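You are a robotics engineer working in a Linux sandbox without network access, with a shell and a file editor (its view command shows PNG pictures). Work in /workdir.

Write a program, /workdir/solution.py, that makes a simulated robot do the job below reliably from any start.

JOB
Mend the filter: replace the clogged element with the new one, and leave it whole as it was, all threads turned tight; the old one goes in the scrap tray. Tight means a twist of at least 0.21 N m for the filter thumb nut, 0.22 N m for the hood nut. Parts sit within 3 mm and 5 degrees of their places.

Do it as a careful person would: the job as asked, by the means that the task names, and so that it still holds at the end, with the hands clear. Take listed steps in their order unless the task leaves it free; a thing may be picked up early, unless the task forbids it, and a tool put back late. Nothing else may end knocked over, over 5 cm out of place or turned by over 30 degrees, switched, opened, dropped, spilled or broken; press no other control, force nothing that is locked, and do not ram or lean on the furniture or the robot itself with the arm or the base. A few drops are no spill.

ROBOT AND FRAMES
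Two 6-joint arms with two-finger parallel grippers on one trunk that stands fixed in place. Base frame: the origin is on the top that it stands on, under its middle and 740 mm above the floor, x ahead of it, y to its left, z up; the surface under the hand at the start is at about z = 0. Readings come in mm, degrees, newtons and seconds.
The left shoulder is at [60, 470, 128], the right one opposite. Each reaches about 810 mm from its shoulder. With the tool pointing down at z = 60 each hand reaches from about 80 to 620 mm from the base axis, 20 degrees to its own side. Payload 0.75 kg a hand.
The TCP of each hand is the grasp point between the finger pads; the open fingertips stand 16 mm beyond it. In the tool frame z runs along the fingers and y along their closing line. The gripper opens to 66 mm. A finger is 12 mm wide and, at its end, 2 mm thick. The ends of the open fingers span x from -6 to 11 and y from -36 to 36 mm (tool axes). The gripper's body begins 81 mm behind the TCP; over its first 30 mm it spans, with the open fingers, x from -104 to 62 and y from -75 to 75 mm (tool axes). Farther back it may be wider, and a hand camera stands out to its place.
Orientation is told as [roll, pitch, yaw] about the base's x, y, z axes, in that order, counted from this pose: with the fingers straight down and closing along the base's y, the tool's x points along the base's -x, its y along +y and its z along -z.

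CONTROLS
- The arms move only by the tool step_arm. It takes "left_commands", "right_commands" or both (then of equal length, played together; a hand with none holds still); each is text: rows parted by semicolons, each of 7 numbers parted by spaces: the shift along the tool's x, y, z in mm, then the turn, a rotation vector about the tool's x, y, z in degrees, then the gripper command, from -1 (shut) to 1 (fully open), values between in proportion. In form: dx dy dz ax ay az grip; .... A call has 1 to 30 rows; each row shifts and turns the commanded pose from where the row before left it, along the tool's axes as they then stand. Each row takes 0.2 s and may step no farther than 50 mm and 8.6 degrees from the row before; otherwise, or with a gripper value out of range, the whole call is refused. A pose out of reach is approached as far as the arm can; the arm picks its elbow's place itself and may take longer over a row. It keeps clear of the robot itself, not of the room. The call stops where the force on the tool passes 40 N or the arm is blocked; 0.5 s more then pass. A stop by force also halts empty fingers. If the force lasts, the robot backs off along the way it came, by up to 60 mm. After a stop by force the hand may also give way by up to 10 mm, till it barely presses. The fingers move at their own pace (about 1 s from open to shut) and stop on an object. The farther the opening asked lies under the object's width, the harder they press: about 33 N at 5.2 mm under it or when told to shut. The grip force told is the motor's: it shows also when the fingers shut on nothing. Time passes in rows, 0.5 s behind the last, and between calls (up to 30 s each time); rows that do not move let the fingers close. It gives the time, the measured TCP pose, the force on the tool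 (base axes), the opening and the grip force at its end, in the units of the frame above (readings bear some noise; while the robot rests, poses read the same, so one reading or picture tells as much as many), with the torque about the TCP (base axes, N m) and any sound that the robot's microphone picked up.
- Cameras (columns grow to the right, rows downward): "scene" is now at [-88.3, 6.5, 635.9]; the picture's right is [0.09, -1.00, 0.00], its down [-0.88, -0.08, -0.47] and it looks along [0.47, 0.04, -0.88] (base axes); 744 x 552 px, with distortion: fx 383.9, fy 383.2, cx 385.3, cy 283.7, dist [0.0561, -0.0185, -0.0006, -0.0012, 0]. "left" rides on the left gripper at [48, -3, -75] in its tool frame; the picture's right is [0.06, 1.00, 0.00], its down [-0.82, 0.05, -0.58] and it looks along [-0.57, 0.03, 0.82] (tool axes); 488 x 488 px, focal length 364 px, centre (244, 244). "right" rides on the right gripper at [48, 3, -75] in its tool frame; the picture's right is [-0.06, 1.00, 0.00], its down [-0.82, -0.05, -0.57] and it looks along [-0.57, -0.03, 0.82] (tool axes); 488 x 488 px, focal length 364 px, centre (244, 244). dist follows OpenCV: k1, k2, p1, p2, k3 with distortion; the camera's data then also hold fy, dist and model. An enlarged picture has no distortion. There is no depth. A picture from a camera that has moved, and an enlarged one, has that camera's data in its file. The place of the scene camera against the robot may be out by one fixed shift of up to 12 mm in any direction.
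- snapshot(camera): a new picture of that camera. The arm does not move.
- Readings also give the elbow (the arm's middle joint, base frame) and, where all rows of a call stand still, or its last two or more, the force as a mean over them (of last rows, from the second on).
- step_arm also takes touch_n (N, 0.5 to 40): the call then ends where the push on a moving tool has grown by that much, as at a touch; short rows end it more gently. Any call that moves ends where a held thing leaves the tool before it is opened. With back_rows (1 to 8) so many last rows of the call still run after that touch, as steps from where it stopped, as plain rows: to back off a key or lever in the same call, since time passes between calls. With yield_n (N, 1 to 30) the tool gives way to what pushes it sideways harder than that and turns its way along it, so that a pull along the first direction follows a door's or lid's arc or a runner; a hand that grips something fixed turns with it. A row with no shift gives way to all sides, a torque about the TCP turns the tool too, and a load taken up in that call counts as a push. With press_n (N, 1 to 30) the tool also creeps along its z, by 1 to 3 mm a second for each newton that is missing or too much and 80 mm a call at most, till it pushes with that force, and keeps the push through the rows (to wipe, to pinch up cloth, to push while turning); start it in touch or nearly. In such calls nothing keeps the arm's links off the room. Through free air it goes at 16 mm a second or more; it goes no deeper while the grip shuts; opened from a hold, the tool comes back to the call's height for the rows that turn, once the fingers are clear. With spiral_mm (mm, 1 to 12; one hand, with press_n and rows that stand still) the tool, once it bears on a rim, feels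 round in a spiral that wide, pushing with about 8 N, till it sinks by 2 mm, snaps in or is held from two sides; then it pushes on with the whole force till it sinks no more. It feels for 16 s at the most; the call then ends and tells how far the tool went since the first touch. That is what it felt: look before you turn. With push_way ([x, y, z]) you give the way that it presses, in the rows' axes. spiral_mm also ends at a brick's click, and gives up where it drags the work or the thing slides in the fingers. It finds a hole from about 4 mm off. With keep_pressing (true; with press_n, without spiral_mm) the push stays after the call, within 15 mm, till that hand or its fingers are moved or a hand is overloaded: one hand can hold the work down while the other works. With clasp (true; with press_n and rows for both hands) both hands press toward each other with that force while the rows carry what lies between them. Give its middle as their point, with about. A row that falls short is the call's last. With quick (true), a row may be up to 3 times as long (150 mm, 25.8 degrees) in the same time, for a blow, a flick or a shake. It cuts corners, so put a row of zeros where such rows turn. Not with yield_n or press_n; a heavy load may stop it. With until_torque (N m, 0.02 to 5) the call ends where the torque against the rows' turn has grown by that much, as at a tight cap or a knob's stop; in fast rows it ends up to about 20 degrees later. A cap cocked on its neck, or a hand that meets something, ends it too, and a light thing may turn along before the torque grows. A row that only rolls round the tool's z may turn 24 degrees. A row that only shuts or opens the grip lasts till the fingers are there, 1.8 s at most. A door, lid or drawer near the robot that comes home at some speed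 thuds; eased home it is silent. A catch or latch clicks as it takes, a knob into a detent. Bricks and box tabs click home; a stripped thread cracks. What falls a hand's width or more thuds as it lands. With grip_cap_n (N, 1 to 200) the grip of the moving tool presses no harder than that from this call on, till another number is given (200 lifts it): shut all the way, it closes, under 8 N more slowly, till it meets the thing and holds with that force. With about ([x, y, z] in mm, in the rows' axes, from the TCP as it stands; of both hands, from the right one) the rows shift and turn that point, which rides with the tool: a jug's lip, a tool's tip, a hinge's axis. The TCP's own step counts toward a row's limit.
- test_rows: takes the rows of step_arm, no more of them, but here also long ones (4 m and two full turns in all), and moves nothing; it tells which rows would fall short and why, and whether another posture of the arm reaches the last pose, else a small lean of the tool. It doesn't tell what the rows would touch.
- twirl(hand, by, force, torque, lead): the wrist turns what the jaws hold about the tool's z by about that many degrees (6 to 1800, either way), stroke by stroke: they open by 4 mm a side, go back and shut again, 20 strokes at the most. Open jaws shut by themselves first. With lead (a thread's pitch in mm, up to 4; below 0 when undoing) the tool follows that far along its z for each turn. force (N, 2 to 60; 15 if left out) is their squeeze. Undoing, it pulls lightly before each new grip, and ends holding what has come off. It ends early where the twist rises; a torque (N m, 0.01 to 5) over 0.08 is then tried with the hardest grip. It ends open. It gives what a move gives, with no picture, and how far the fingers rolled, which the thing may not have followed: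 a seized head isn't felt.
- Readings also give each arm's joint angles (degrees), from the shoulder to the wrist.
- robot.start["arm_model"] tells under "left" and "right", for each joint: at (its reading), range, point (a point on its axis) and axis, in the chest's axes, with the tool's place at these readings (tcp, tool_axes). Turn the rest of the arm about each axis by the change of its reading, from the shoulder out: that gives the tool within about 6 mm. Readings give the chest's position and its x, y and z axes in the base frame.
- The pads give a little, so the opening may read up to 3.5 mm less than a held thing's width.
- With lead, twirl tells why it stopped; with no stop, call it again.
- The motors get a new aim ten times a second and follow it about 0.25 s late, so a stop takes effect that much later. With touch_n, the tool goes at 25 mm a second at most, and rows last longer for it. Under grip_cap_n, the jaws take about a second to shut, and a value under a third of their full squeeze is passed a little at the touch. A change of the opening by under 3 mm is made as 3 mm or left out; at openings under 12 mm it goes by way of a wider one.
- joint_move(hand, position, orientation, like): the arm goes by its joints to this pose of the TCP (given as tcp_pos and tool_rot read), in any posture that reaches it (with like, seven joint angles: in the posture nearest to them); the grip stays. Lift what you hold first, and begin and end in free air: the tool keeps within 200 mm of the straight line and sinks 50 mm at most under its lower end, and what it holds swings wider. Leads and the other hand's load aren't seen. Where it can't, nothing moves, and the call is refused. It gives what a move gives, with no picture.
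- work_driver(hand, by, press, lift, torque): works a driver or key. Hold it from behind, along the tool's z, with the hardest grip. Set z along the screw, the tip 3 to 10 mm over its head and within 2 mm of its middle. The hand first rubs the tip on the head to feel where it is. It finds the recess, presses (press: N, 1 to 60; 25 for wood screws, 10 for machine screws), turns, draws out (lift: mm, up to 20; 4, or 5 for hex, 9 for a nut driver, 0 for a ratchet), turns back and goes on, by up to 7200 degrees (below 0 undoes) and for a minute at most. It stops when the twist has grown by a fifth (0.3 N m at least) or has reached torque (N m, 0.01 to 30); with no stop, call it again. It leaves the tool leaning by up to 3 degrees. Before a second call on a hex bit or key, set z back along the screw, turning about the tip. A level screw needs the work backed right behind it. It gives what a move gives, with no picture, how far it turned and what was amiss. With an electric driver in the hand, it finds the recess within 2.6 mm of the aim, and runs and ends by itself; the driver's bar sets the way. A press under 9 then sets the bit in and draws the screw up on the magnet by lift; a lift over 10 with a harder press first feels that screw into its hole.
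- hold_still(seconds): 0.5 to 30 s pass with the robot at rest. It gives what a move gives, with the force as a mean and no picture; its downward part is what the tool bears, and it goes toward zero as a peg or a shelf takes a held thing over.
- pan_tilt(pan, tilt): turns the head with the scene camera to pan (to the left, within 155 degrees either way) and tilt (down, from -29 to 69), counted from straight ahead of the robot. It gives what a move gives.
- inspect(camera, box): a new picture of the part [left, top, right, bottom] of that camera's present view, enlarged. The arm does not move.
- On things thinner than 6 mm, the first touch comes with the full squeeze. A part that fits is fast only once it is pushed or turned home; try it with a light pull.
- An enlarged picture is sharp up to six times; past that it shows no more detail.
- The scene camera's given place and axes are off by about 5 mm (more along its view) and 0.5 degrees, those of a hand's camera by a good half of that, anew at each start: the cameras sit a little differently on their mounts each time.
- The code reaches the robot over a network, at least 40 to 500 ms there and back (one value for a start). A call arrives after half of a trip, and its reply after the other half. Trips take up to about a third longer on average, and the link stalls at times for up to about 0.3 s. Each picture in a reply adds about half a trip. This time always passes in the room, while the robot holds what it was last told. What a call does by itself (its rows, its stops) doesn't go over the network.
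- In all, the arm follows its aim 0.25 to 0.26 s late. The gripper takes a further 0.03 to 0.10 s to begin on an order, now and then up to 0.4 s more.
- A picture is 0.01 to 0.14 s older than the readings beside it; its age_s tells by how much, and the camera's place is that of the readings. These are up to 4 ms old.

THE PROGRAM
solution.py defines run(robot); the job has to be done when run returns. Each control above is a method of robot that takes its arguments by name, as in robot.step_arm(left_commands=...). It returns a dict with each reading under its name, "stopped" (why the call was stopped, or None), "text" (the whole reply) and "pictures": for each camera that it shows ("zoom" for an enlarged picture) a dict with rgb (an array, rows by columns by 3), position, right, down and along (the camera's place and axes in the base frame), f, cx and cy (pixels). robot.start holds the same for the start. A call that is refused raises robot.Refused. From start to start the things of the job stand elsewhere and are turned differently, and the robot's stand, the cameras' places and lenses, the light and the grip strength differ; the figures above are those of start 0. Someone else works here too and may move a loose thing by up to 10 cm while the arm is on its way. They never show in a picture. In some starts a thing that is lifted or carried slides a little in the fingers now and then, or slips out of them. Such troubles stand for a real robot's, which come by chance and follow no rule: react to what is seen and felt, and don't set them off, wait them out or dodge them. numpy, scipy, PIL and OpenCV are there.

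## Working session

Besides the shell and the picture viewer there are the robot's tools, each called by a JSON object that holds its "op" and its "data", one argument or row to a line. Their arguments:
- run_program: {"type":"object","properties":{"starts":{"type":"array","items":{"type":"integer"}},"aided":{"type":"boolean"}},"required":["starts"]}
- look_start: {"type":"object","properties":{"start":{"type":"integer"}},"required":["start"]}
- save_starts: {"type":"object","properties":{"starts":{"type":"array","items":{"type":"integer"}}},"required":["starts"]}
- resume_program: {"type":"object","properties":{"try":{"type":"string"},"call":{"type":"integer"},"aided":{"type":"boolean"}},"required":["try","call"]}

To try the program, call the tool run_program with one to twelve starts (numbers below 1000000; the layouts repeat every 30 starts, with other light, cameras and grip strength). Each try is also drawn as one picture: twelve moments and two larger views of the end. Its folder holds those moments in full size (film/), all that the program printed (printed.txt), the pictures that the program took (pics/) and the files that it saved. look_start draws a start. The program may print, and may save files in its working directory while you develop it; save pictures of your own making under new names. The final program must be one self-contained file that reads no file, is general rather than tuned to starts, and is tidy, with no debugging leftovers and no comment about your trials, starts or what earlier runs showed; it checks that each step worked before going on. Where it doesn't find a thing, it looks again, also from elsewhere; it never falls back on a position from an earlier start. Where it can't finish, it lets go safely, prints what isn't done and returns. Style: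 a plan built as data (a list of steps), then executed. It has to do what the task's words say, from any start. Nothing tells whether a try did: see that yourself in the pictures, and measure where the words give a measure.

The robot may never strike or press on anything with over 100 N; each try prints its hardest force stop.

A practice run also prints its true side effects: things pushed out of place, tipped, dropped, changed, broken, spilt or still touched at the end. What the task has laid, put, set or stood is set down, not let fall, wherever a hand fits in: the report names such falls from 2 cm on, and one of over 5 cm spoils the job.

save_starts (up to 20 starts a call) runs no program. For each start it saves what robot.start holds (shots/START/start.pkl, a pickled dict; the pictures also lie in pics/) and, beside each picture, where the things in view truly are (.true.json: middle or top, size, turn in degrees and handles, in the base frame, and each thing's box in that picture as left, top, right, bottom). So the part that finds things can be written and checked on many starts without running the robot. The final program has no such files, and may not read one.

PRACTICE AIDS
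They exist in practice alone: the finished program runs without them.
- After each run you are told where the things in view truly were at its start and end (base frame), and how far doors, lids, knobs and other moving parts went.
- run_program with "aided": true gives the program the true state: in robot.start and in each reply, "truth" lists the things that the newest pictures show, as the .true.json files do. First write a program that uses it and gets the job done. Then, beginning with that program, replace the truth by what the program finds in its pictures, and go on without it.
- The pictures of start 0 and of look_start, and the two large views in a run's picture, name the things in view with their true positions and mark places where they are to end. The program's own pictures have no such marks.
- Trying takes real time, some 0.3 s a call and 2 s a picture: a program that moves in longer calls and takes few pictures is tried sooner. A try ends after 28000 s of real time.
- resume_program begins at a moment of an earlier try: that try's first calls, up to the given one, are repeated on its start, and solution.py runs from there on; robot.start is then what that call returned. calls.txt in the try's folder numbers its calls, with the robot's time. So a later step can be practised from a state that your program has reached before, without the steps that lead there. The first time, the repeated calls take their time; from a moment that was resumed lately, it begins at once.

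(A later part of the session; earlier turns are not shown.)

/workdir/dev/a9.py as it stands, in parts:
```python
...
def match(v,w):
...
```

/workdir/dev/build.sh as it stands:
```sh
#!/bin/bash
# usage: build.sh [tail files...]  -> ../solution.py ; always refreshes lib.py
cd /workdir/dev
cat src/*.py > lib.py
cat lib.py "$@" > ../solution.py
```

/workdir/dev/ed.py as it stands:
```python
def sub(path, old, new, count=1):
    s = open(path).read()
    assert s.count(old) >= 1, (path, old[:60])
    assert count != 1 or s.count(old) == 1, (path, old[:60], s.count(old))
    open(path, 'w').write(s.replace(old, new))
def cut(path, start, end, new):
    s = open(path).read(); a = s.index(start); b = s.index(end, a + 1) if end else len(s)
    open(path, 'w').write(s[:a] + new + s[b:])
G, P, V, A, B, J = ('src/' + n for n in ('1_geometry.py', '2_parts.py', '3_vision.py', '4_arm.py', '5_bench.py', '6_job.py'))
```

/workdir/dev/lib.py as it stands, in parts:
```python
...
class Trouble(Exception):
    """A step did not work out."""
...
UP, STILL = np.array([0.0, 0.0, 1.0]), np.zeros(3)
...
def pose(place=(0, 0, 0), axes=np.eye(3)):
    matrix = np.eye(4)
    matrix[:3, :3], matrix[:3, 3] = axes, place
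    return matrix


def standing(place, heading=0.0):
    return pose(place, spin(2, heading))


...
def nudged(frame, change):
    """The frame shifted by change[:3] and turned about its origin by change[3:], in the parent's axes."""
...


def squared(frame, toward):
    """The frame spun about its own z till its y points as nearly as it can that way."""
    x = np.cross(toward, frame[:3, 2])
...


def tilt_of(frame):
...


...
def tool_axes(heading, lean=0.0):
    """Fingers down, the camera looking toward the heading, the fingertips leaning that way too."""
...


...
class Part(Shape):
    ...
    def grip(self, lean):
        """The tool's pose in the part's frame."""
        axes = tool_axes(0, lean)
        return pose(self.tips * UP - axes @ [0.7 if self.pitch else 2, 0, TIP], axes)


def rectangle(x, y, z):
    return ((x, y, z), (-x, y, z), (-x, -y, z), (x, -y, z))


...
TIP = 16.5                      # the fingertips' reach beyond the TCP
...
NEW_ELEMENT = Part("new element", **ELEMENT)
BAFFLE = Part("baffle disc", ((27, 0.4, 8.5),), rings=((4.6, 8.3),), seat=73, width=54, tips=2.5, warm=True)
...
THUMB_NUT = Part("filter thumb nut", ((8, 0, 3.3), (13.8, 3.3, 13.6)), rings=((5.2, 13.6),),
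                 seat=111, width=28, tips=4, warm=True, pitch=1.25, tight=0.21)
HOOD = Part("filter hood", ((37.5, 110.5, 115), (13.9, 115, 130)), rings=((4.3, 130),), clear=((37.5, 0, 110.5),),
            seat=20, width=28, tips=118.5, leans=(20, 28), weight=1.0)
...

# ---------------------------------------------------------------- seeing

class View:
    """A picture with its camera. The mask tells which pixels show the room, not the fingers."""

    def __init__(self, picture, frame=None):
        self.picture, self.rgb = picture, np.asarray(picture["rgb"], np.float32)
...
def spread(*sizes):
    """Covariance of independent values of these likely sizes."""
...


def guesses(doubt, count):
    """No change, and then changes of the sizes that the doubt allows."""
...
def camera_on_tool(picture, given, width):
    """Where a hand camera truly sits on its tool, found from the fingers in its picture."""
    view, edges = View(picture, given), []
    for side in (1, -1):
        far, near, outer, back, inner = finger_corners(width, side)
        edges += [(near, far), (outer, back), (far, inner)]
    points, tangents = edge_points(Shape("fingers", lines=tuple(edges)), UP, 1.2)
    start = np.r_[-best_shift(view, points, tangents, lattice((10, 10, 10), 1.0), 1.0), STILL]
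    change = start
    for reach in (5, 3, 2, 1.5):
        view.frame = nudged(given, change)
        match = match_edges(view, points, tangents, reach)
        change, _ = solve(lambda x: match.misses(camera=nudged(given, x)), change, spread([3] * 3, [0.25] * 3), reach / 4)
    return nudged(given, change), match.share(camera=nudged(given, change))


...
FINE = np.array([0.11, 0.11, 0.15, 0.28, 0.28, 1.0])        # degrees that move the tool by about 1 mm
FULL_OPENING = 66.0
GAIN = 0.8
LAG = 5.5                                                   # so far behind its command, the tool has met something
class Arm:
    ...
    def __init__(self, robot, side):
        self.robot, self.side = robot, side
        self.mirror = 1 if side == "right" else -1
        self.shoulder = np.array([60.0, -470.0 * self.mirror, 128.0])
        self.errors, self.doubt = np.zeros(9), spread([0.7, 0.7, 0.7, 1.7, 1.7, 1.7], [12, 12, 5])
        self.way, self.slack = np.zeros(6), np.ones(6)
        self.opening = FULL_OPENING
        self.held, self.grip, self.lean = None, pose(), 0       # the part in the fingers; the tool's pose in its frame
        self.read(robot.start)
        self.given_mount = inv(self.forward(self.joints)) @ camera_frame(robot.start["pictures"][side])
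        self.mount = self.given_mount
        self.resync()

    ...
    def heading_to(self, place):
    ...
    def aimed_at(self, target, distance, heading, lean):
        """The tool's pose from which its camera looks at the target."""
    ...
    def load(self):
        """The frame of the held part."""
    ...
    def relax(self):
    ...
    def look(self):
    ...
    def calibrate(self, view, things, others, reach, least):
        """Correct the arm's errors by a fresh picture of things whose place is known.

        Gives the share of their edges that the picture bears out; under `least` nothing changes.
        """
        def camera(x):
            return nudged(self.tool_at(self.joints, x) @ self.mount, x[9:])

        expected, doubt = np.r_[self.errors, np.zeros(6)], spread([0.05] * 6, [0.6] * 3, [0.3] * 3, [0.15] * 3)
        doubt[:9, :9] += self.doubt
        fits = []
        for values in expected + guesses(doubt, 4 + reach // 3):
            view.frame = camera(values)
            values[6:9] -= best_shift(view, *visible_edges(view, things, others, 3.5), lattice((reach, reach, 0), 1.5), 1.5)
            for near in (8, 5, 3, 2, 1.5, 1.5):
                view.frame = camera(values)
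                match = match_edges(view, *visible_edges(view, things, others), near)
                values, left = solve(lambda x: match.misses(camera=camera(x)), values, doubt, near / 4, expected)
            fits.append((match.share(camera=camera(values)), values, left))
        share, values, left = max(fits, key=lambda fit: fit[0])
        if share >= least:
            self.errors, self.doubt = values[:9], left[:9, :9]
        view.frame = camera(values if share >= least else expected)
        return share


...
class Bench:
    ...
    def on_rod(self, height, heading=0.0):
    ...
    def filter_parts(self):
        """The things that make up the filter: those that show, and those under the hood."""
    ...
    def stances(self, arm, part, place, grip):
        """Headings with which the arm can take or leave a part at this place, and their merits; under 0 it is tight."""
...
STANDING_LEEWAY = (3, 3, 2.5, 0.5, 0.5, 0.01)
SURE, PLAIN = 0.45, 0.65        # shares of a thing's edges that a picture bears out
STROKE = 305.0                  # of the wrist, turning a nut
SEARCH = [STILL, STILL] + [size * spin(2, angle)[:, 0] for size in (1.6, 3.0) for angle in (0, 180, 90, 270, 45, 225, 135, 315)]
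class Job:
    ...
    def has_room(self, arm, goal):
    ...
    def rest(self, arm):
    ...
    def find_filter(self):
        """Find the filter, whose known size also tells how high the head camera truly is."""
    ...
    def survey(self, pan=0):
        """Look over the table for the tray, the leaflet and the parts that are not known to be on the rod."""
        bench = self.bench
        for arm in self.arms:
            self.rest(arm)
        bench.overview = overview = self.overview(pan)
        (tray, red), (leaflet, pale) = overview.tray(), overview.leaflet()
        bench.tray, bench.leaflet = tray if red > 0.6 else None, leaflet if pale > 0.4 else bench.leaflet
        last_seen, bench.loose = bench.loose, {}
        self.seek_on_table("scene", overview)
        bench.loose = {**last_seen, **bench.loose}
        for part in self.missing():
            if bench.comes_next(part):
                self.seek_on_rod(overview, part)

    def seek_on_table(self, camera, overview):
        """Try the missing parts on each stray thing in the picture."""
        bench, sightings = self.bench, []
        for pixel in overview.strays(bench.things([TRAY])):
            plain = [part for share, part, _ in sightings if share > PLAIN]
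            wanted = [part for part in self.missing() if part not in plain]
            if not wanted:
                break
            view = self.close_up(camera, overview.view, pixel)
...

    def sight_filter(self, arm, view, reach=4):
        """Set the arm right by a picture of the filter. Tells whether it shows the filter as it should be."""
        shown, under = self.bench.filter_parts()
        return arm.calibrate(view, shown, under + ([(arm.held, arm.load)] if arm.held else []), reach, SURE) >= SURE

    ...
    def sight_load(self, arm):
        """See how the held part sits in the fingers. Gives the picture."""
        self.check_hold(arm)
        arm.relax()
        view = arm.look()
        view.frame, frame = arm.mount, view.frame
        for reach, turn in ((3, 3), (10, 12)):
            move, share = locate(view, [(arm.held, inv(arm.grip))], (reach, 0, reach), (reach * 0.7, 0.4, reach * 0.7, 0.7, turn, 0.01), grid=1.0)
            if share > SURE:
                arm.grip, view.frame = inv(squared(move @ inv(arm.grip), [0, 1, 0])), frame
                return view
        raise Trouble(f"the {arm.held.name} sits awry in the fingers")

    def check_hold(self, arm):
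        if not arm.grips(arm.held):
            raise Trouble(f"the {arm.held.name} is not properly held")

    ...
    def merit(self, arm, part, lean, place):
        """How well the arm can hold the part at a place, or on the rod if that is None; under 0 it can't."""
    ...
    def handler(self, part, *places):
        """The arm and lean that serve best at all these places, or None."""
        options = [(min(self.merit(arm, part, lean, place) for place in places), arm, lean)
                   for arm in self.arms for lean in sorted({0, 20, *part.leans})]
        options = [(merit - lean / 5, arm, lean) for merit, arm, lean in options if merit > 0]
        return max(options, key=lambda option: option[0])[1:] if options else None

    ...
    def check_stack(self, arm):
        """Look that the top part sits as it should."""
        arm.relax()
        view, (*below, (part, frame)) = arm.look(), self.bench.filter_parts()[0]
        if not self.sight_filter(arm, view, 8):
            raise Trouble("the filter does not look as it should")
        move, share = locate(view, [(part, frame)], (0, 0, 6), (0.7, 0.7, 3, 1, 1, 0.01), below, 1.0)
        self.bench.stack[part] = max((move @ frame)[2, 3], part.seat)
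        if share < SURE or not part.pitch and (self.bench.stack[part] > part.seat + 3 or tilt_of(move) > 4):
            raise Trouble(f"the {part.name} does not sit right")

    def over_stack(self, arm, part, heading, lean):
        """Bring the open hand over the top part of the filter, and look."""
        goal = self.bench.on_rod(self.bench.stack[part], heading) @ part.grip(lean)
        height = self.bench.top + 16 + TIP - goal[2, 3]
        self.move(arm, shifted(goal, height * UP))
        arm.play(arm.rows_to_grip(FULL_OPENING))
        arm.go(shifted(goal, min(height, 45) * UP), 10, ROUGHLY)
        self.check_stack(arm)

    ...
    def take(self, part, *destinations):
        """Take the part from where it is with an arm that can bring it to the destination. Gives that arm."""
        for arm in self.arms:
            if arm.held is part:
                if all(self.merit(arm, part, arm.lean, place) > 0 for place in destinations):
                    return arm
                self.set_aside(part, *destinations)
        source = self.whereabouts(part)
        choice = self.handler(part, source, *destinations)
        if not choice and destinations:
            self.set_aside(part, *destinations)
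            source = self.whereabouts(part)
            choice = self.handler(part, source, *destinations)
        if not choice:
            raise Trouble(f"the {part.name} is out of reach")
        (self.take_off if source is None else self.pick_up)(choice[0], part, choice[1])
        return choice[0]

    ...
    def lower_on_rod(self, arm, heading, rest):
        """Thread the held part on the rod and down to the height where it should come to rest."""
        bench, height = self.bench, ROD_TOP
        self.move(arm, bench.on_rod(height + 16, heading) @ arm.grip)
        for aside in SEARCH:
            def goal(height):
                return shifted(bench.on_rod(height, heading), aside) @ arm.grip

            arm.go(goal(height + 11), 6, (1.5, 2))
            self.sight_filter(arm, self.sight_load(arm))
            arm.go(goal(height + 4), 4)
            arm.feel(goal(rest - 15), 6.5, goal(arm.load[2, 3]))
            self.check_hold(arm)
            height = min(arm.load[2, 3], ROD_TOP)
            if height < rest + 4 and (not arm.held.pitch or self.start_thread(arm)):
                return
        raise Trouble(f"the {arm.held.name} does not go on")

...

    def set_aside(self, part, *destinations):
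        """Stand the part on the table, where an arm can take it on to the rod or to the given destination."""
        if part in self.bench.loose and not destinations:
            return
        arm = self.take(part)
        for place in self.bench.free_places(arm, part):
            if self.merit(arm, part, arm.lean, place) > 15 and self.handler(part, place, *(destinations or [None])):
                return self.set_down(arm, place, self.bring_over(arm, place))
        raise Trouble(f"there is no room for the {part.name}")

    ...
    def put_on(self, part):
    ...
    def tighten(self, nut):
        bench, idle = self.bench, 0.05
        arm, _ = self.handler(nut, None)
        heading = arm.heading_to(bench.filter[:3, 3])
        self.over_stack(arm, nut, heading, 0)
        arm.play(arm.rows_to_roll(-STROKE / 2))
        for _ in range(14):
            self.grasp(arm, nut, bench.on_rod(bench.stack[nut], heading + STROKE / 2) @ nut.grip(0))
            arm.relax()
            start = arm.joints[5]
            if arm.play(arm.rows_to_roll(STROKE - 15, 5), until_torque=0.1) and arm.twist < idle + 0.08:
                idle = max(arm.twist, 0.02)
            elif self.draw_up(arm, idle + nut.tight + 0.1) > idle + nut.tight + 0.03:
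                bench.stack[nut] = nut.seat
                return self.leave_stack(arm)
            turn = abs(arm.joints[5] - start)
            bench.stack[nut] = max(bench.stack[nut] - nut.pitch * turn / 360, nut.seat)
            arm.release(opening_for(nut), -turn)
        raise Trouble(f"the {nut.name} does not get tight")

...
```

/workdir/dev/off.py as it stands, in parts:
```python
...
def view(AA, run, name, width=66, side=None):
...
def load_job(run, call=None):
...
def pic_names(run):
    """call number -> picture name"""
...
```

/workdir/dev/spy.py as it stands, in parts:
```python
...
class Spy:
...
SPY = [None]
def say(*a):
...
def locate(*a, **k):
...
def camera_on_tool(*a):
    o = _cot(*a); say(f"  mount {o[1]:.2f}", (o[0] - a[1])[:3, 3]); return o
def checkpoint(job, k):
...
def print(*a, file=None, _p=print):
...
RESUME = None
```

```bash
cd /workdir/dev && cp -r src src_029 && cat > e1.py <<'EOF'
from ed import *
# calibration
sub(A, '''        self.errors, self.doubt = np.zeros(9), spread([0.7, 0.7, 0.7, 1.7, 1.7, 1.7], [12, 12, 5])
''', '''        self.errors, self.doubt = np.zeros(9), FIRST_DOUBT
''')
sub(A, '''FULL_OPENING = 66.0
''', '''FIRST_DOUBT = spread([0.9, 0.6, 0.6, 2.8, 1.6, 2.8], [12, 12, 5])
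FULL_OPENING = 66.0
''')
sub(A, '''        for values in expected + guesses(doubt, 4 + reach // 3):
''', '''        for values in expected + guesses(doubt, 2 * reach):
''')
sub(A, '''            fits.append((match.share(camera=camera(values)), values, left))
        share, values, left = max(fits, key=lambda fit: fit[0])
''', '''            fits.append((match.share(camera=camera(values)), values, left))
            share, values, left = max(fits, key=lambda fit: fit[0])
            if share > PLAIN and len(fits) > 3 + reach // 3:
                break
''')
sub(J, '''SURE, PLAIN = 0.45, 0.65        # shares of a thing's edges that a picture bears out
''', '')
sub(V, '''# ---------------------------------------------------------------- seeing

''', '''# ---------------------------------------------------------------- seeing

SURE, PLAIN = 0.45, 0.65        # shares of a thing's edges that a picture bears out


''')
sub(J, '''    def sight_filter(self, arm, view, reach=4):''', '''    def sight_filter(self, arm, view, reach=4, least=SURE):''')
sub(J, '''[]), reach, SURE) >= SURE''', '''[]), reach, least) >= least''')
cut(J, '''        for arm in self.arms:
            self.rest(arm)
            arm.mount, share''', '''    def set_aside''', '''        for arm in self.arms:
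            arm.errors, arm.doubt = np.zeros(9), FIRST_DOUBT
            self.rest(arm)
            arm.mount = camera_on_tool(arm.look().picture, arm.given_mount, arm.width)
        self.find_filter()
        self.survey()
        middle = self.bench.on_rod(100)[:3, 3]
        for arm in sorted(self.arms, key=lambda arm: -norm(arm.shoulder - middle)):
            heading, good, least = arm.heading_to(middle), 0, PLAIN
            for aside, lean in ((0, 25), (0, 0), (45, 0), (-45, 0), (0, 42), (20, 30), (-20, 30), (20, 10), (-20, 10)):
                goal = arm.aimed_at(middle, 255, heading + aside, lean)
                if good < 4 and self.has_room(arm, goal):
                    self.move(arm, goal)
                    arm.relax()
                    least -= 0.025
                    good += self.sight_filter(arm, arm.look(), 10 if good else 45, least)
            if good < 2:
                raise Trouble(f"the {arm.side} hand can't make out the filter")

''')
sub(V, '''    return nudged(given, change), match.share(camera=nudged(given, change))''', '''    return nudged(given, change)''')
sub('spy.py', '''say(f"  mount {o[1]:.2f}", (o[0] - a[1])[:3, 3])''', '''say(f"  mount", (o - a[1])[:3, 3])''')
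# askew
sub(A, '''        self.held, self.grip, self.lean = None, pose(), 0       # the part in the fingers; the tool's pose in its frame
''', '''        self.held, self.grip = None, pose()         # the part in the fingers, and the tool's pose in its frame
        self.lean, self.askew = 0, False            # how it was taken, and whether it has shifted too far since
''')
cut(J, '''        view = arm.look()
        view.frame, frame = arm.mount, view.frame''', '''    def check_hold''', '''        part, view = arm.held, arm.look()
        view.frame, frame = arm.mount, view.frame
        move, share = pose(), SURE
        for reach, turn in ((3, 3), (10, 12)):
            if share < PLAIN:
                fit = locate(view, [(part, inv(arm.grip))], (reach, 0, reach), (reach * 0.7, 0.4, reach * 0.7, 0.7, turn, 0.01), grid=1.0)
                move, share = fit if fit[1] > share else (move, share)
        now, first = squared(move @ inv(arm.grip), [0, 1, 0]), inv(part.grip(arm.lean))
        turn, aside = tilt_of(inv(first) @ now), abs(now - first)[0, 3]
        arm.askew = share == SURE or (turn > 4 or aside > 3 if part.pitch else turn > 8)
        arm.grip, view.frame = inv(now), frame
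        return view

''')
sub(J, '''                if all(self.merit(arm, part, arm.lean, place) > 0 for place in destinations):''',
 '''                if all(not arm.askew and self.merit(arm, part, arm.lean, place) > 0 for place in destinations):''')
sub(J, '''            self.sight_filter(arm, self.sight_load(arm))
''', '''            self.sight_filter(arm, self.sight_load(arm))
            if arm.askew:
                raise Trouble(f"the {arm.held.name} sits askew in the fingers")
''')
sub(J, '''            if self.merit(arm, part, arm.lean, place) > 15 and self.handler(part, place, *(destinations or [None])):''',
'''            roomy = any(merit > 15 for merit in self.bench.stances(arm, part, place, arm.grip).values())
            if roomy and self.handler(part, place, *(destinations or [None])):''')
# check_stack
cut(J, '''        if not self.sight_filter(arm, view, 8):''', '''    def over_stack''', '''        self.sight_filter(arm, view, 8)
        move, share = locate(view, [(part, frame)], STILL, (0.7, 0.7, 1.5, 1, 1, 0.01), below)
        if share < SURE or abs(move @ frame - frame)[2, 3] > 4 or tilt_of(move) > 4:
            del self.bench.stack[part]
            raise Trouble(f"the {part.name} does not sit right")

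''')
sub(J, '''        arm, _ = self.handler(nut, None)
''', '''        if nut not in bench.stack:
            self.put_on(nut)
        arm = max(self.arms, key=lambda arm: self.merit(arm, nut, 0, None))
''')
# awkward places
sub(J, "sorted({0, 20, *part.leans})", "sorted({0, 20, 35, 45, *part.leans})")
cut(P, '''        axes = tool_axes(0, lean)''', '''def rectangle''', '''        axes = tool_axes(0, lean)
        toward_corner = lean / 9 if self.tips < 10 else 0
        return pose(self.tips * UP - axes @ [(0.7 if self.pitch else 2) + toward_corner, 0, TIP], axes)


''')
EOF
python3 e1.py && ./build.sh spy.py && cat > cov.py <<'EOF'
from off import *
J = load_job('029_start29', 60); b = J.bench
b.filter = standing([290, 0, 0]); b.tray = b.leaflet = None; b.loose = {}
for a in J.arms: a.errors = np.zeros(9)
for part in (THUMB_NUT, BAFFLE, NEW_ELEMENT, HOOD):
    print(part.name)
    for x in range(600, -100, -50):
        row = ''
        for y in range(700, -1, -35):
            h = J.handler(part, np.array([x, y, 0.]))
            row += '  .' if h is None else f'{h[0].side[0]}{h[1]:<2}'
            row += ' '
        print(f'{x:4}', row)
EOF
time python3 cov.py
```

```text
filter thumb nut
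 600 l20 l20 l20 l20 l20 l20 l20 l20 l20 l20 l20 l20 l20 l20 l20 l35 l35 l35 l45 l45 r45 
 550 l20 l0  l0  l0  l0  l0  l0  l0  l0  l0  l0  l0  l0  l20 l20 l20 l20 l35 l35 l35 r45 
 500 l0  l0  l0  l0  l0  l0  l0  l0  l0  l0  l0  l0  l0  l0  l0  l0  l20 l20 l20 l35 r35 
 450 l0  l0  l0  l0  l0  l0  l0  l0  l0  l0  l0  l0  l0  l0  l0  l0  l0  l20 l20 l20 r35 
 400 l0  l0  l0  l0  l0  l0  l0  l0  l0  l0  l0  l0  l0  l0  l0  l0  l0  l0  l0  l35 r35 
 350 l0  l0  l0  l0  l0  l0  l0  l0  l0  l0  l0  l0  l0  l0  l0  l0  l0  l20 l35   .   . 
 300 l0  l0  l0  l0  l0  l0  l0  l0  l0  l0  l0  l0  l0  l0  l0  l0  l0  l35   .   .   . 
 250 l0  l0  l0  l0  l0  l0  l45 l45 l0  l0  l0  l0  l0  l0  l0  l0  l0  l35 l35   .   . 
 200 l0  l0  l0  l45 l45 l0    .   . l0  l45 l45 l0  l0  l0  l0  l0  l0  l0  l35 r35 r45 
 150 l0  l0  l45 l0    .   .   .   .   .   . l0  l45 l0  l0  l0  l0  l0  l0  l0  l0  r0  
 100 l0  l0  l45   .   .   .   .   .   .   .   . l0  l45 l0  l0  l0  l0  l0  l0  r0  r0  
  50 l0  l0  l0    .   .   .   .   .   .   .   . l0  l45 l0  l0  l0  l0  l20 l45 l35   . 
   0 l0  l0  l45   .   .   .   .   .   .   .   . l45 l0  l0  l0  l0  l0  l35 l45   .   . 
 -50 l0  l0  l45 l45   .   .   .   .   .   . l45 l45 l0  l0  l0  l0  l0  l35 l45   .   . 
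baffle disc
 600 l20 l20 l20 l20 l20 l20 l20 l20 l20 l20 l20 l20 l20 l20 l20 l35 l35 l35 l45 l45 r45 
 550 l20 l0  l0  l0  l0  l0  l0  l0  l0  l0  l0  l0  l0  l20 l20 l20 l20 l35 l35 l35 r45 
 500 l0  l0  l0  l0  l0  l0  l0  l0  l0  l0  l0  l0  l0  l0  l0  l0  l20 l20 l20 l35 r35 
 450 l0  l0  l0  l0  l0  l0  l0  l0  l0  l0  l0  l0  l0  l0  l0  l0  l0  l20 l20 l20 r35 
 400 l0  l0  l0  l0  l0  l0  l0  l0  l0  l0  l0  l0  l0  l0  l0  l0  l0  l0  l0  l35 r20 
 350 l0  l0  l0  l0  l0  l0  l0  l0  l0  l0  l0  l0  l0  l0  l0  l0  l0  l35 l45   .   . 
 300 l0  l0  l0  l0  l0  l0  l0  l0  l0  l0  l0  l0  l0  l0  l0  l0  l0  l35   .   .   . 
 250 l0  l0  l0  l0  l0  l0  l45 l45 l0  l0  l0  l0  l0  l0  l0  l0  l0  l45 l45   .   . 
 200 l0  l0  l0  l45 l0  l0    .   . l0  l0  l45 l0  l0  l0  l0  l0  l0  l0  l35 l35 r45 
 150 l0  l0  l45 l0    .   .   .   .   .   . l0  l45 l0  l0  l0  l0  l0  l0  l0  l0  r0  
 100 l0  l0  l0    .   .   .   .   .   .   .   . l0  l0  l0  l0  l0  l0  l0  l0  r0  r0  
  50 l0  l0  l0    .   .   .   .   .   .   .   . l0  l45 l0  l0  l0  l0  l20 l45 l35   . 
   0 l0  l0  l0    .   .   .   .   .   .   .   . l0  l0  l0  l0  l0  l0  l35 l45   .   . 
 -50 l0  l0  l0  l0    .   .   .   .   .   . l0  l45 l0  l0  l0  l0  l0  l35 l45   .   . 
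new element
 600 l20 l20 l20 l20 l20 l20 l20 l20 l20 l20 l20 l20 l20 l20 l28 l28 l35 l35 l42 l45 r45 
 550 l20 l20 l0  l0  l0  l0  l0  l0  l0  l0  l0  l0  l20 l20 l20 l20 l20 l28 l35 l42 r42 
 500 l0  l0  l0  l0  l0  l0  l0  l0  l0  l0  l0  l0  l0  l0  l0  l20 l20 l20 l28 l28 r35 
 450 l0  l0  l0  l0  l0  l0  l0  l0  l0  l0  l0  l0  l0  l0  l0  l0  l0  l20 l20 l20 r28 
 400 l0  l0  l0  l0  l0  l0  l0  l0  l0  l0  l0  l0  l0  l0  l0  l0  l0  l0  l0  l20 r35 
 350 l0  l0  l0  l0  l0  l0  l0  l0  l0  l0  l0  l0  l0  l0  l0  l0  l0  l28 l42 l45   . 
 300 l0  l0  l0  l0  l0  l0  l0  l0  l0  l0  l0  l0  l0  l0  l0  l0  l0  l35 l45   .   . 
 250 l0  l0  l0  l0  l0  l0  l0  l0  l0  l0  l0  l0  l0  l0  l0  l0  l0  l20 l42 l45   . 
 200 l0  l0  l0  l0  l0  l0  l0  l0  l0  l0  l0  l0  l0  l0  l0  l0  l0  l0  l28 l35 r42 
 150 l0  l0  l0  l0    .   .   .   .   .   . l0  l0  l0  l0  l0  l0  l0  l0  l0  l0  r0  
 100 l0  l0  l0  l45   .   .   .   .   .   .   . l0  l0  l0  l0  l0  l0  l0  l0  r0  r0  
  50 l0  l0  l0    .   .   .   .   .   .   .   . l0  l0  l0  l0  l0  l0  l0  l42 l42 r35 
   0 l0  l0  l0  l35   .   .   .   .   .   . l42 l0  l0  l0  l0  l0  l0  l28 l45   .   . 
 -50 l0  l0  l0  l0  l0    .   .   .   . l28 l0  l0  l0  l0  l0  l0  l0  l28 l45   .   . 
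filter hood
 600 l28 l28 l28 l20 l20 l20 l20 l20 l20 l20 l20 l28 l28 l28 l35 l35 l45 l45 l45 l45   . 
 550 l20 l20 l20 l20 l20 l20 l20 l20 l20 l20 l20 l20 l20 l20 l20 l28 l28 l35 l45 l45 r45 
 500 l20 l0  l0  l0  l0  l0  l0  l0  l0  l0  l0  l0  l0  l20 l20 l20 l20 l28 l35 l35 r45 
 450 l0  l0  l0  l0  l0  l0  l0  l0  l0  l0  l0  l0  l0  l0  l0  l20 l20 l20 l20 l28 r35 
 400 l0  l0  l0  l0  l0  l0  l0  l0  l0  l0  l0  l0  l0  l0  l0  l0  l0  l20 l20 l35 r45 
 350 l0  l0  l0  l0  l0  l0  l0  l0  l0  l0  l0  l0  l0  l0  l0  l0  l0  l0  l20 l35   . 
 300 l0  l0  l0  l0  l0  l0  l0  l0  l0  l0  l0  l0  l0  l0  l0  l0  l0  l0  l20   .   . 
 250 l0  l0  l0  l0  l0  l0  l0  l0  l0  l0  l0  l0  l0  l0  l0  l0  l0  l0  l20 l20   . 
 200 l0  l0  l0  l0  l0  l0  l0  l0  l0  l0  l0  l0  l0  l0  l0  l0  l0  l0  l0  l0  r20 
 150 l0  l0  l0  l0  l0  l0  l0  l0  l0  l0  l0  l0  l0  l0  l0  l0  l0  l0  l0  l0  r0  
 100 l0  l0  l0  l0  l0    .   .   .   . l0  l0  l0  l0  l0  l0  l0  l0  l0  l0  l0  r0  
  50 l0  l0  l0  l0  l0    .   .   .   . l0  l0  l0  l0  l0  l0  l0  l0  l0  l20 r28 r28 
   0 l0  l0  l0  l0  l0  l0    .   .   . l0  l0  l0  l0  l0  l0  l0  l0  l28 l45 l45   . 
 -50 l0  l0  l0  l0  l0  l0  l20 l20 l0  l0  l0  l0  l0  l0  l0  l0  l0  l28 l45   .   . 
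real	0m30.544s
user	0m30.513s
sys	0m0.136s
```

```bash
cd /workdir/dev && cat > g3.py <<'EOF'
from off import *
import time, lib
for R in sys.argv[1:]:
    J = load_job(R, 80); N = pic_names(R)
    end = sorted(int(f.split('/ck')[-1][:-4]) for f in glob.glob(f'../runs/{R}/ck*.pkl'))[1]
    J = load_job(R, end); shown, under = J.bench.filter_parts(); last = load_job(R)
    for A, B in zip(J.arms, last.arms):
        calls = [c for c in N if A.side in N[c] and c <= end][1:]
        A.errors, A.doubt = np.zeros(9), FIRST_DOUBT
        good, least, out = 0, PLAIN, []; t = time.time()
        for c in calls:
            v = view({a.side: a for a in J.arms}, R, N[c]); least -= 0.025
            s = A.calibrate(v, shown, under, 10 if good else 45, least); good += s >= least; out.append(round(float(s), 2))
        print(R, A.side, out, A.errors.round(1), 'was', B.errors.round(1)[3:6], round(time.time() - t))
EOF
python3 g3.py 029_start41 029_start29 029_start30 029_start32; ls ../runs | grep -E "^02[89]" | tr '\n' ' '
```

```text
029_start41 right [0.81, 0.8, 0.8, 0.78] [ 0.4 -0.   0.3 -2.2  0.1  2.3  1.5 -0.1  0.5] was [-2.3  0.5  2.8] 5
029_start41 left [0.72, 0.75, 0.72, 0.8, 0.69, 0.71] [-2.  -0.3 -0.3  6.3 -1.4  1.  -2.2  5.1 -0.6] was [5.1 0.1 1.6] 6
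029_start29 right [0.8, 0.76, 0.8, 0.8] [-0.3 -0.4  0.1  0.3 -0.5  0.1 -3.7 10.8 -0.6] was [ 0.3 -0.4  0.1] 5
029_start29 left [0.73, 0.76, 0.73, 0.77] [-0.1 -0.2 -0.3  1.3 -1.4 -0.6 -1.5 14.5 -0.5] was [ 1.6 -1.6 -0.9] 5
029_start30 right [0.77, 0.76, 0.75, 0.76] [ 0.2 -0.5  0.4 -1.9 -1.2  0.4  2.2 -7.9 -1.8] was [-1.9 -1.5  0.5] 5
029_start30 left [0.76, 0.79, 0.75, 0.82] [ 0.5 -0.1  0.   1.   2.3  0.7 23.4 -6.8  1.3] was [1.  2.6 0.5] 5
029_start32 right [0.71, 0.69, 0.72, 0.68] [ 1.  -0.4  0.2 -1.5 -0.9 -0.7  0.2 -5.4 -1.8] was [-1.4 -1.  -0.7] 5
029_start32 left [0.78, 0.77, 0.72, 0.82] [ 0.1 -0.2  0.2 -0.4 -0.5  2.5 -3.4 -6.8 -0.8] was [-0.4 -0.6  2.4] 5
028_start11 028_start12 028_start18 028_start21 028_start22 028_start23 028_start24 028_start25 028_start26 028_start27 028_start3 028_start7 029_start1 029_start26 029_start28 029_start29 029_start30 029_start32 029_start34 029_start35 029_start36 029_start37 029_start39 029_start41 
```

```bash
cd /workdir/dev && ls ../runs/029_start29/ck* | tr '\n' ' '; ls ../runs/029_start30/ck* | xargs -n1 basename | tr '\n' ' '; grep -n "^ *60[7-9]\|^ *61[0-1]" ../runs/029_start29/calls.txt | cut -c1-150; echo 'RESUME = ("/workdir/runs/029_start29", 633)' > res.py; ./build.sh spy.py res.py
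```

```text
../runs/029_start29/ck0.pkl ../runs/029_start29/ck120.pkl ../runs/029_start29/ck150.pkl ../runs/029_start29/ck243.pkl ../runs/029_start29/ck274.pkl ../runs/029_start29/ck304.pkl ../runs/029_start29/ck337.pkl ../runs/029_start29/ck372.pkl ../runs/029_start29/ck38.pkl ../runs/029_start29/ck380.pkl ../runs/029_start29/ck464.pkl ../runs/029_start29/ck511.pkl ../runs/029_start29/ck555.pkl ../runs/029_start29/ck593.pkl ../runs/029_start29/ck609.pkl ../runs/029_start29/ck633.pkl ../runs/029_start29/ck655.pkl ../runs/029_start29/ck671.pkl ../runs/029_start29/ck687.pkl ../runs/029_start29/ck707.pkl ck0.pkl ck126.pkl ck155.pkl ck258.pkl ck285.pkl ck313.pkl ck340.pkl ck369.pkl ck37.pkl ck433.pkl ck485.pkl ck540.pkl ck591.pkl ck639.pkl ck715.pkl ck772.pkl ck892.pkl ck902.pkl ck908.pkl ck914.pkl ck920.pkl ck926.pkl 607:607 1004.7 s snapshot
608:608 1007.2 s step_arm
609:609 1010.3 s step_arm
610:610 1012.9 s hold_still
611:611 1014.6 s step_arm
```

{"op": "resume_program", "data": {
  "try": "029_start29",
  "call": 633,
  "aided": true
}}

```text
start 29: the program crashed; ended at 1038 s after 0 calls; force stops 0; side effects: none; picture: runs/030_start29/film.png
truly, at the start (base frame, mm): new element middle [177.0, -83.0, 23.0], turned 22.0 degrees; baffle disc middle [270.0, 50.0, 78.0], turned -90.0 degrees; charcoal cartridge middle [270.0, 50.0, 92.0], turned -90.0 degrees; filter hood middle [270.0, 50.0, 85.0], turned -90.0 degrees; hood nut middle [270.0, 50.0, 160.0], turned -90.0 degrees; clogged element middle [270.0, 50.0, 51.0], turned -90.0 degrees; scrap tray top [268.0, 298.0, 4.0], turned -92.0 degrees; scrap tray middle [268.0, 298.0, 15.0], turned -92.0 degrees; filter leaflet middle [623.0, 38.0, 133.0], turned -105.0 degrees
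truly, at the end (base frame, mm): new element middle [270.0, 49.0, 51.0], turned 72.0 degrees; baffle disc middle [270.0, 49.0, 78.0], turned -87.0 degrees; charcoal cartridge middle [270.0, 49.0, 92.0], turned -63.0 degrees; clamp disc middle [270.0, 49.0, 107.0], turned -89.0 degrees; filter hood middle [465.0, 591.0, 65.0], turned -6.0 degrees; filter thumb nut middle [-3.0, 71.0, 7.0], turned -90.0 degrees; hood nut middle [121.0, 123.0, 10.0], turned 66.0 degrees; clogged element middle [262.0, 292.0, 27.0], turned 9.0 degrees; scrap tray top [269.0, 298.0, 4.0], turned -92.0 degrees; scrap tray middle [269.0, 298.0, 15.0], turned -92.0 degrees
Traceback (most recent call last):
  File "solution.py", line 1676, in run
    robot = SPY[0] = Spy(robot); job = robot.job = _Job(robot); first = 0
                                                   ~~~~^^^^^^^
  File "solution.py", line 1065, in __init__
    self.arms = Arm(robot, "right"), Arm(robot, "left")
                ~~~^^^^^^^^^^^^^^^^
  File "solution.py", line 496, in __init__
    self.given_mount = inv(self.forward(self.joints)) @ camera_frame(robot.start["pictures"][side])
                                                                     ~~~~~~~~~~~~~~~~~~~~~~~^^^^^^
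KeyError: 'right'
```

```bash
cd /workdir/dev && python3 - <<'EOF'
from ed import *
sub('spy.py', '''    robot = SPY[0] = Spy(robot); job''', '''    robot = SPY[0] = Spy(robot)
    if RESUME: robot.start = {**robot.start, "pictures": pickle.load(open("/workdir/shots/0/start.pkl", "rb"))["pictures"]}
    job''')
EOF
./build.sh spy.py res.py
```

```text
(no output)
```

{"op": "resume_program", "data": {
  "try": "029_start29",
  "call": 633,
  "aided": true
}}

```text
start 29: the program ran to its end; ended at 1714 s after 363 calls; force stops 1, the hardest at 45 N; side effects: none; picture: runs/031_start29/film.png
truly, at the start (base frame, mm): new element middle [177.0, -83.0, 23.0], turned 22.0 degrees; baffle disc middle [270.0, 50.0, 78.0], turned -90.0 degrees; charcoal cartridge middle [270.0, 50.0, 92.0], turned -90.0 degrees; filter hood middle [270.0, 50.0, 85.0], turned -90.0 degrees; hood nut middle [270.0, 50.0, 160.0], turned -90.0 degrees; clogged element middle [270.0, 50.0, 51.0], turned -90.0 degrees; scrap tray top [268.0, 298.0, 4.0], turned -92.0 degrees; scrap tray middle [268.0, 298.0, 15.0], turned -92.0 degrees; filter leaflet middle [623.0, 38.0, 133.0], turned -105.0 degrees
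truly, at the end (base frame, mm): new element middle [270.0, 49.0, 51.0], turned 72.0 degrees; baffle disc middle [270.0, 49.0, 78.0], turned -87.0 degrees; charcoal cartridge middle [270.0, 49.0, 92.0], turned -63.0 degrees; filter hood middle [270.0, 49.0, 85.0], turned -86.0 degrees; hood nut middle [270.0, 50.0, 160.0], turned -12.0 degrees; clogged element middle [262.0, 292.0, 27.0], turned 9.0 degrees; scrap tray top [269.0, 298.0, 4.0], turned -92.0 degrees; scrap tray middle [269.0, 298.0, 15.0], turned -92.0 degrees
[668] Trouble: the left arm was stopped (stopped in row 8 (left hand): the force on the tool passed its limit at 45 N (the readings are 
[996] The filter is mended.
```

```bash
cd /workdir/dev && head -60 ../runs/031_start29/log.txt | cut -c1-260
```

```text
[633] == put_on filter thumb nut t 1038.1
[637]   part [0.93] [ 0.3 83.4  0.1] true [-3.0, 71.0] z0.0 tilt 0 yaw -90.0
[641]   part [0.92] [ 1.1 83.3  0.3] true [-3.0, 71.0] z0.0 tilt 0 yaw -90.0
[646]   grasp left w 26.3 miss [ 0.  -0.4  0.8]
[657]   load [0.77] slid [ 1.  -0.   1.6] [ 0.1 25.4 -0. ] w 26.3 at [-1.6 81.9  2.8] true [-6.0, 69.0] z2.0 tilt 0 yaw -89.0
[668]     stopped: stopped in row 8 (left hand): the force on the tool passed its limit at 45 N (the readings are from after the stop); the commanded pose is now the measured one
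[668] PRINT Trouble: the left arm was stopped (stopped in row 8 (left hand): the force on the tool passed its limit at 45 N (the readings are from after the stop); the commanded pose is now the measured one). [] [('right', 65.9), ('left', 26.3)]
[668]     true [-6.0, 69.0] z2.0 tilt 0 yaw -89.0
[677]   tray 1.00 [264.7 306.9] true [269.0, 298.0] z0.0 tilt 0 yaw -92.0
[690]   on table scene [0.85, 0.83, 0.83, 0.29, 0.27, 0.25, 0.25, 0.22, 0.2] {'filter hood': [467.0, 607.0, 0.0], 'clogged element': [261.0, 303.0, 4.0], 'hood nut': [122.0, 132.0, 0.0]}
[690]   survey {'hood nut': ([122.0, 132.0, 0.0], 0), 'filter hood': ([467.0, 607.0, 0.0], 0), 'clogged element': ([261.0, 303.0, 4.0], 0)} tray [264.7 306.9] leaflet [533.2  73.1]
[694]   load [0.92] slid [-0.  -0.1  3.2] [ 0.2 16.3 -0. ] w 26.3 at [379.  226.5  52.8] true [379.0, 217.0] z47.0 tilt 9 yaw -152.0
[701]   feel True F [ 2.4  2.5 17.5] tw 0.00 load [378.2 224.    2.6]
[705]   part [0.92] [376.5 224.7   3. ] true [375.0, 214.0] z0.0 tilt 0 yaw -153.0
[709]   part [0.85] [379.7 225.7   0.3] true [375.0, 214.0] z0.0 tilt 0 yaw -153.0
[713]   part [0.85] [380.1 226.    0.4] true [375.0, 214.0] z0.0 tilt 0 yaw -153.0
[720]   grasp left w 26.5 miss [-0.6  0.3  0. ]
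[723]   load [0.85] slid [-0.1 -0.1  0.1] [-0.1 -0.1 -0. ] w 26.5 at [379.9 225.6  20.4] true [375.0, 214.0] z20.0 tilt 0 yaw -153.0
[730]   load [0.9] slid [-0.2 -0.1  0.2] [-0.2 -0.1 -0. ] w 26.5 at [270.   62.1 168.3] true [268.0, 46.0] z168.0 tilt 1 yaw -50.0
[730]   cal left 0.76 [-0.  -2.8  0. ] [-0.2 -0.5 -0.1  1.5 -1.8 -0.8 -1.5 12.9 -0.7]
[741]   feel True F [ 6.1 -8.4 21.4] tw 0.00 load [273.   61.8 118.7]
[744]   feel True F [ -5.9  16.8 -26.7] tw -0.08 load [271.5  61.1 118.3]
[748]   cal left 0.64 [ 1.1 -0.3  0.2] [-0.3 -0.4 -0.1  1.5 -1.7 -0.8 -0.9 12.2 -0.4]
[748]   top filter thumb nut [0.84] z 117.6 true [270.0, 50.0] z118.0 tilt 0 yaw 9.0
[750] == tighten filter thumb nut t 1195.9
[755]   cal left 0.73 [-0.8  2.  -0.3] [-0.3 -0.4 -0.1  1.6 -1.6 -0.7 -1.6 13.8 -0.4]
[755]   top filter thumb nut [0.93] z 117.6 true [270.0, 50.0] z118.0 tilt 0 yaw 9.0
[760]   grasp left w 26.2 miss [-1.7 -1.   0. ]
[768]   grasp left w 26.9 miss [-1.9 -1.8 -0.2]
[775]   grasp left w 26.3 miss [-1.7 -1.8  0.3]
[782]   grasp left w 26.7 miss [-2.  -1.5 -1.3]
[790]   grasp left w 26.7 miss [-1.9 -0.5 -1. ]
[798]   grasp left w 26.0 miss [-2.  -0.7 -0.6]
[806]   grasp left w 26.9 miss [-1.9 -0.9 -0.1]
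[818]   draw_up 0.43 of (np.float64(0.36078474954073925),) q6 -138
[823]   cal left 0.66 [ 1.1 -1.5  0.4] [-0.4 -0.4 -0.2  1.5 -1.6 -0.7 -1.  12.3 -0.4]
[823]   top filter thumb nut [0.84] z 111.0 true [270.0, 50.0] z111.0 tilt 0 yaw 173.0
[825] == put_on filter hood t 1384.4
[830]   part [0.8] [471.9 601.2   2.8] true [465.0, 591.0] z0.0 tilt 0 yaw -6.0
[834]   part [0.69] [471.6 600.8   2.8] true [465.0, 591.0] z0.0 tilt 0 yaw -6.0
[838]   grasp left w 27.2 miss [0.1 1.2 0. ]
[842]   load [0.74] slid [-1.  -0.1 -0.5] [-0.   0.1  0. ] w 27.2 at [474.4 597.8  26.1] true [467.0, 588.0] z23.0 tilt 0 yaw -6.0
[848]   load [0.83] slid [-1.1 -0.1 -0.5] [ 0.   0.1 -0. ] w 27.2 at [270.8  60.6 167. ] true [268.0, 51.0] z165.0 tilt 0 yaw -87.0
[848]   cal left 0.89 [-0.5  1.  -0.9] [-0.4 -0.5 -0.2  1.5 -1.4 -0.7 -1.1 12.5 -1.6]
[876]   feel True F [ 2.5 -5.1 20.2] tw 0.06 load [271.6  57.2  45.8]
[880]   load [0.82] slid [-1.  -0.1 -0.5] [ 0.   0.2 -0. ] w 27.2 at [267.3  60.5  57.1] true [265.0, 50.0] z56.0 tilt 0 yaw -88.0
[880]   cal left 0.74 [-0.4  1.2  0.2] [-0.3 -0.5 -0.   1.6 -1.4 -0.6 -1.  13.6 -0.8]
[889]   feel True F [ 3.8 -5.3 20.1] tw -0.03 load [275.4  59.1  20.6]
[894]   cal left 0.72 [-0.6  0.1 -0.4] [-0.3 -0.5 -0.   1.6 -1.5 -0.6 -1.3 13.7 -1.2]
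[894]   top filter hood [0.72] z 20.0 true [270.0, 49.0] z20.0 tilt 0 yaw -86.0
[894] == put_on hood nut t 1477.3
[898]   part [0.88] [123.  134.8  -0.9] true [121.0, 123.0] z0.0 tilt 0 yaw 66.0
[902]   part [0.85] [123.6 134.8  -0.5] true [121.0, 123.0] z0.0 tilt 0 yaw 66.0
[906]   grasp left w 34.7 miss [ 0.1  0.7 -0.1]
[909]   load [0.94] slid [ 0.8 -0.1 -0.2] [-0.  -0.1 -0. ] w 34.7 at [121.6 132.8  21.1] true [119.0, 121.0] z21.0 tilt 0 yaw 66.0
[915]   load [0.88] slid [ 0.9 -0.1 -0.2] [-0.2  0.4  0. ] w 34.7 at [270.9  62.9 168.9] true [269.0, 48.0] z167.0 tilt 1 yaw -124.0
[915]   cal left 0.78 [-0.2 -2.9  0.2] [-0.2 -0.6  0.2  1.5 -1.6 -0.6 -0.9 11.  -0.5]
[921]   feel True F [  9.2 -17.1   8.4] tw 0.02 load [272.7  61.8 157.7]
[924]   feel True F [ -6.1  10.5 -27.6] tw 0.01 load [271.2  60.1 156.9]
[928]   cal left 0.66 [ 1.7  0.  -0.1] [-0.3 -0.6  0.2  1.5 -1.7 -0.5  0.  10.7 -0.4]
```

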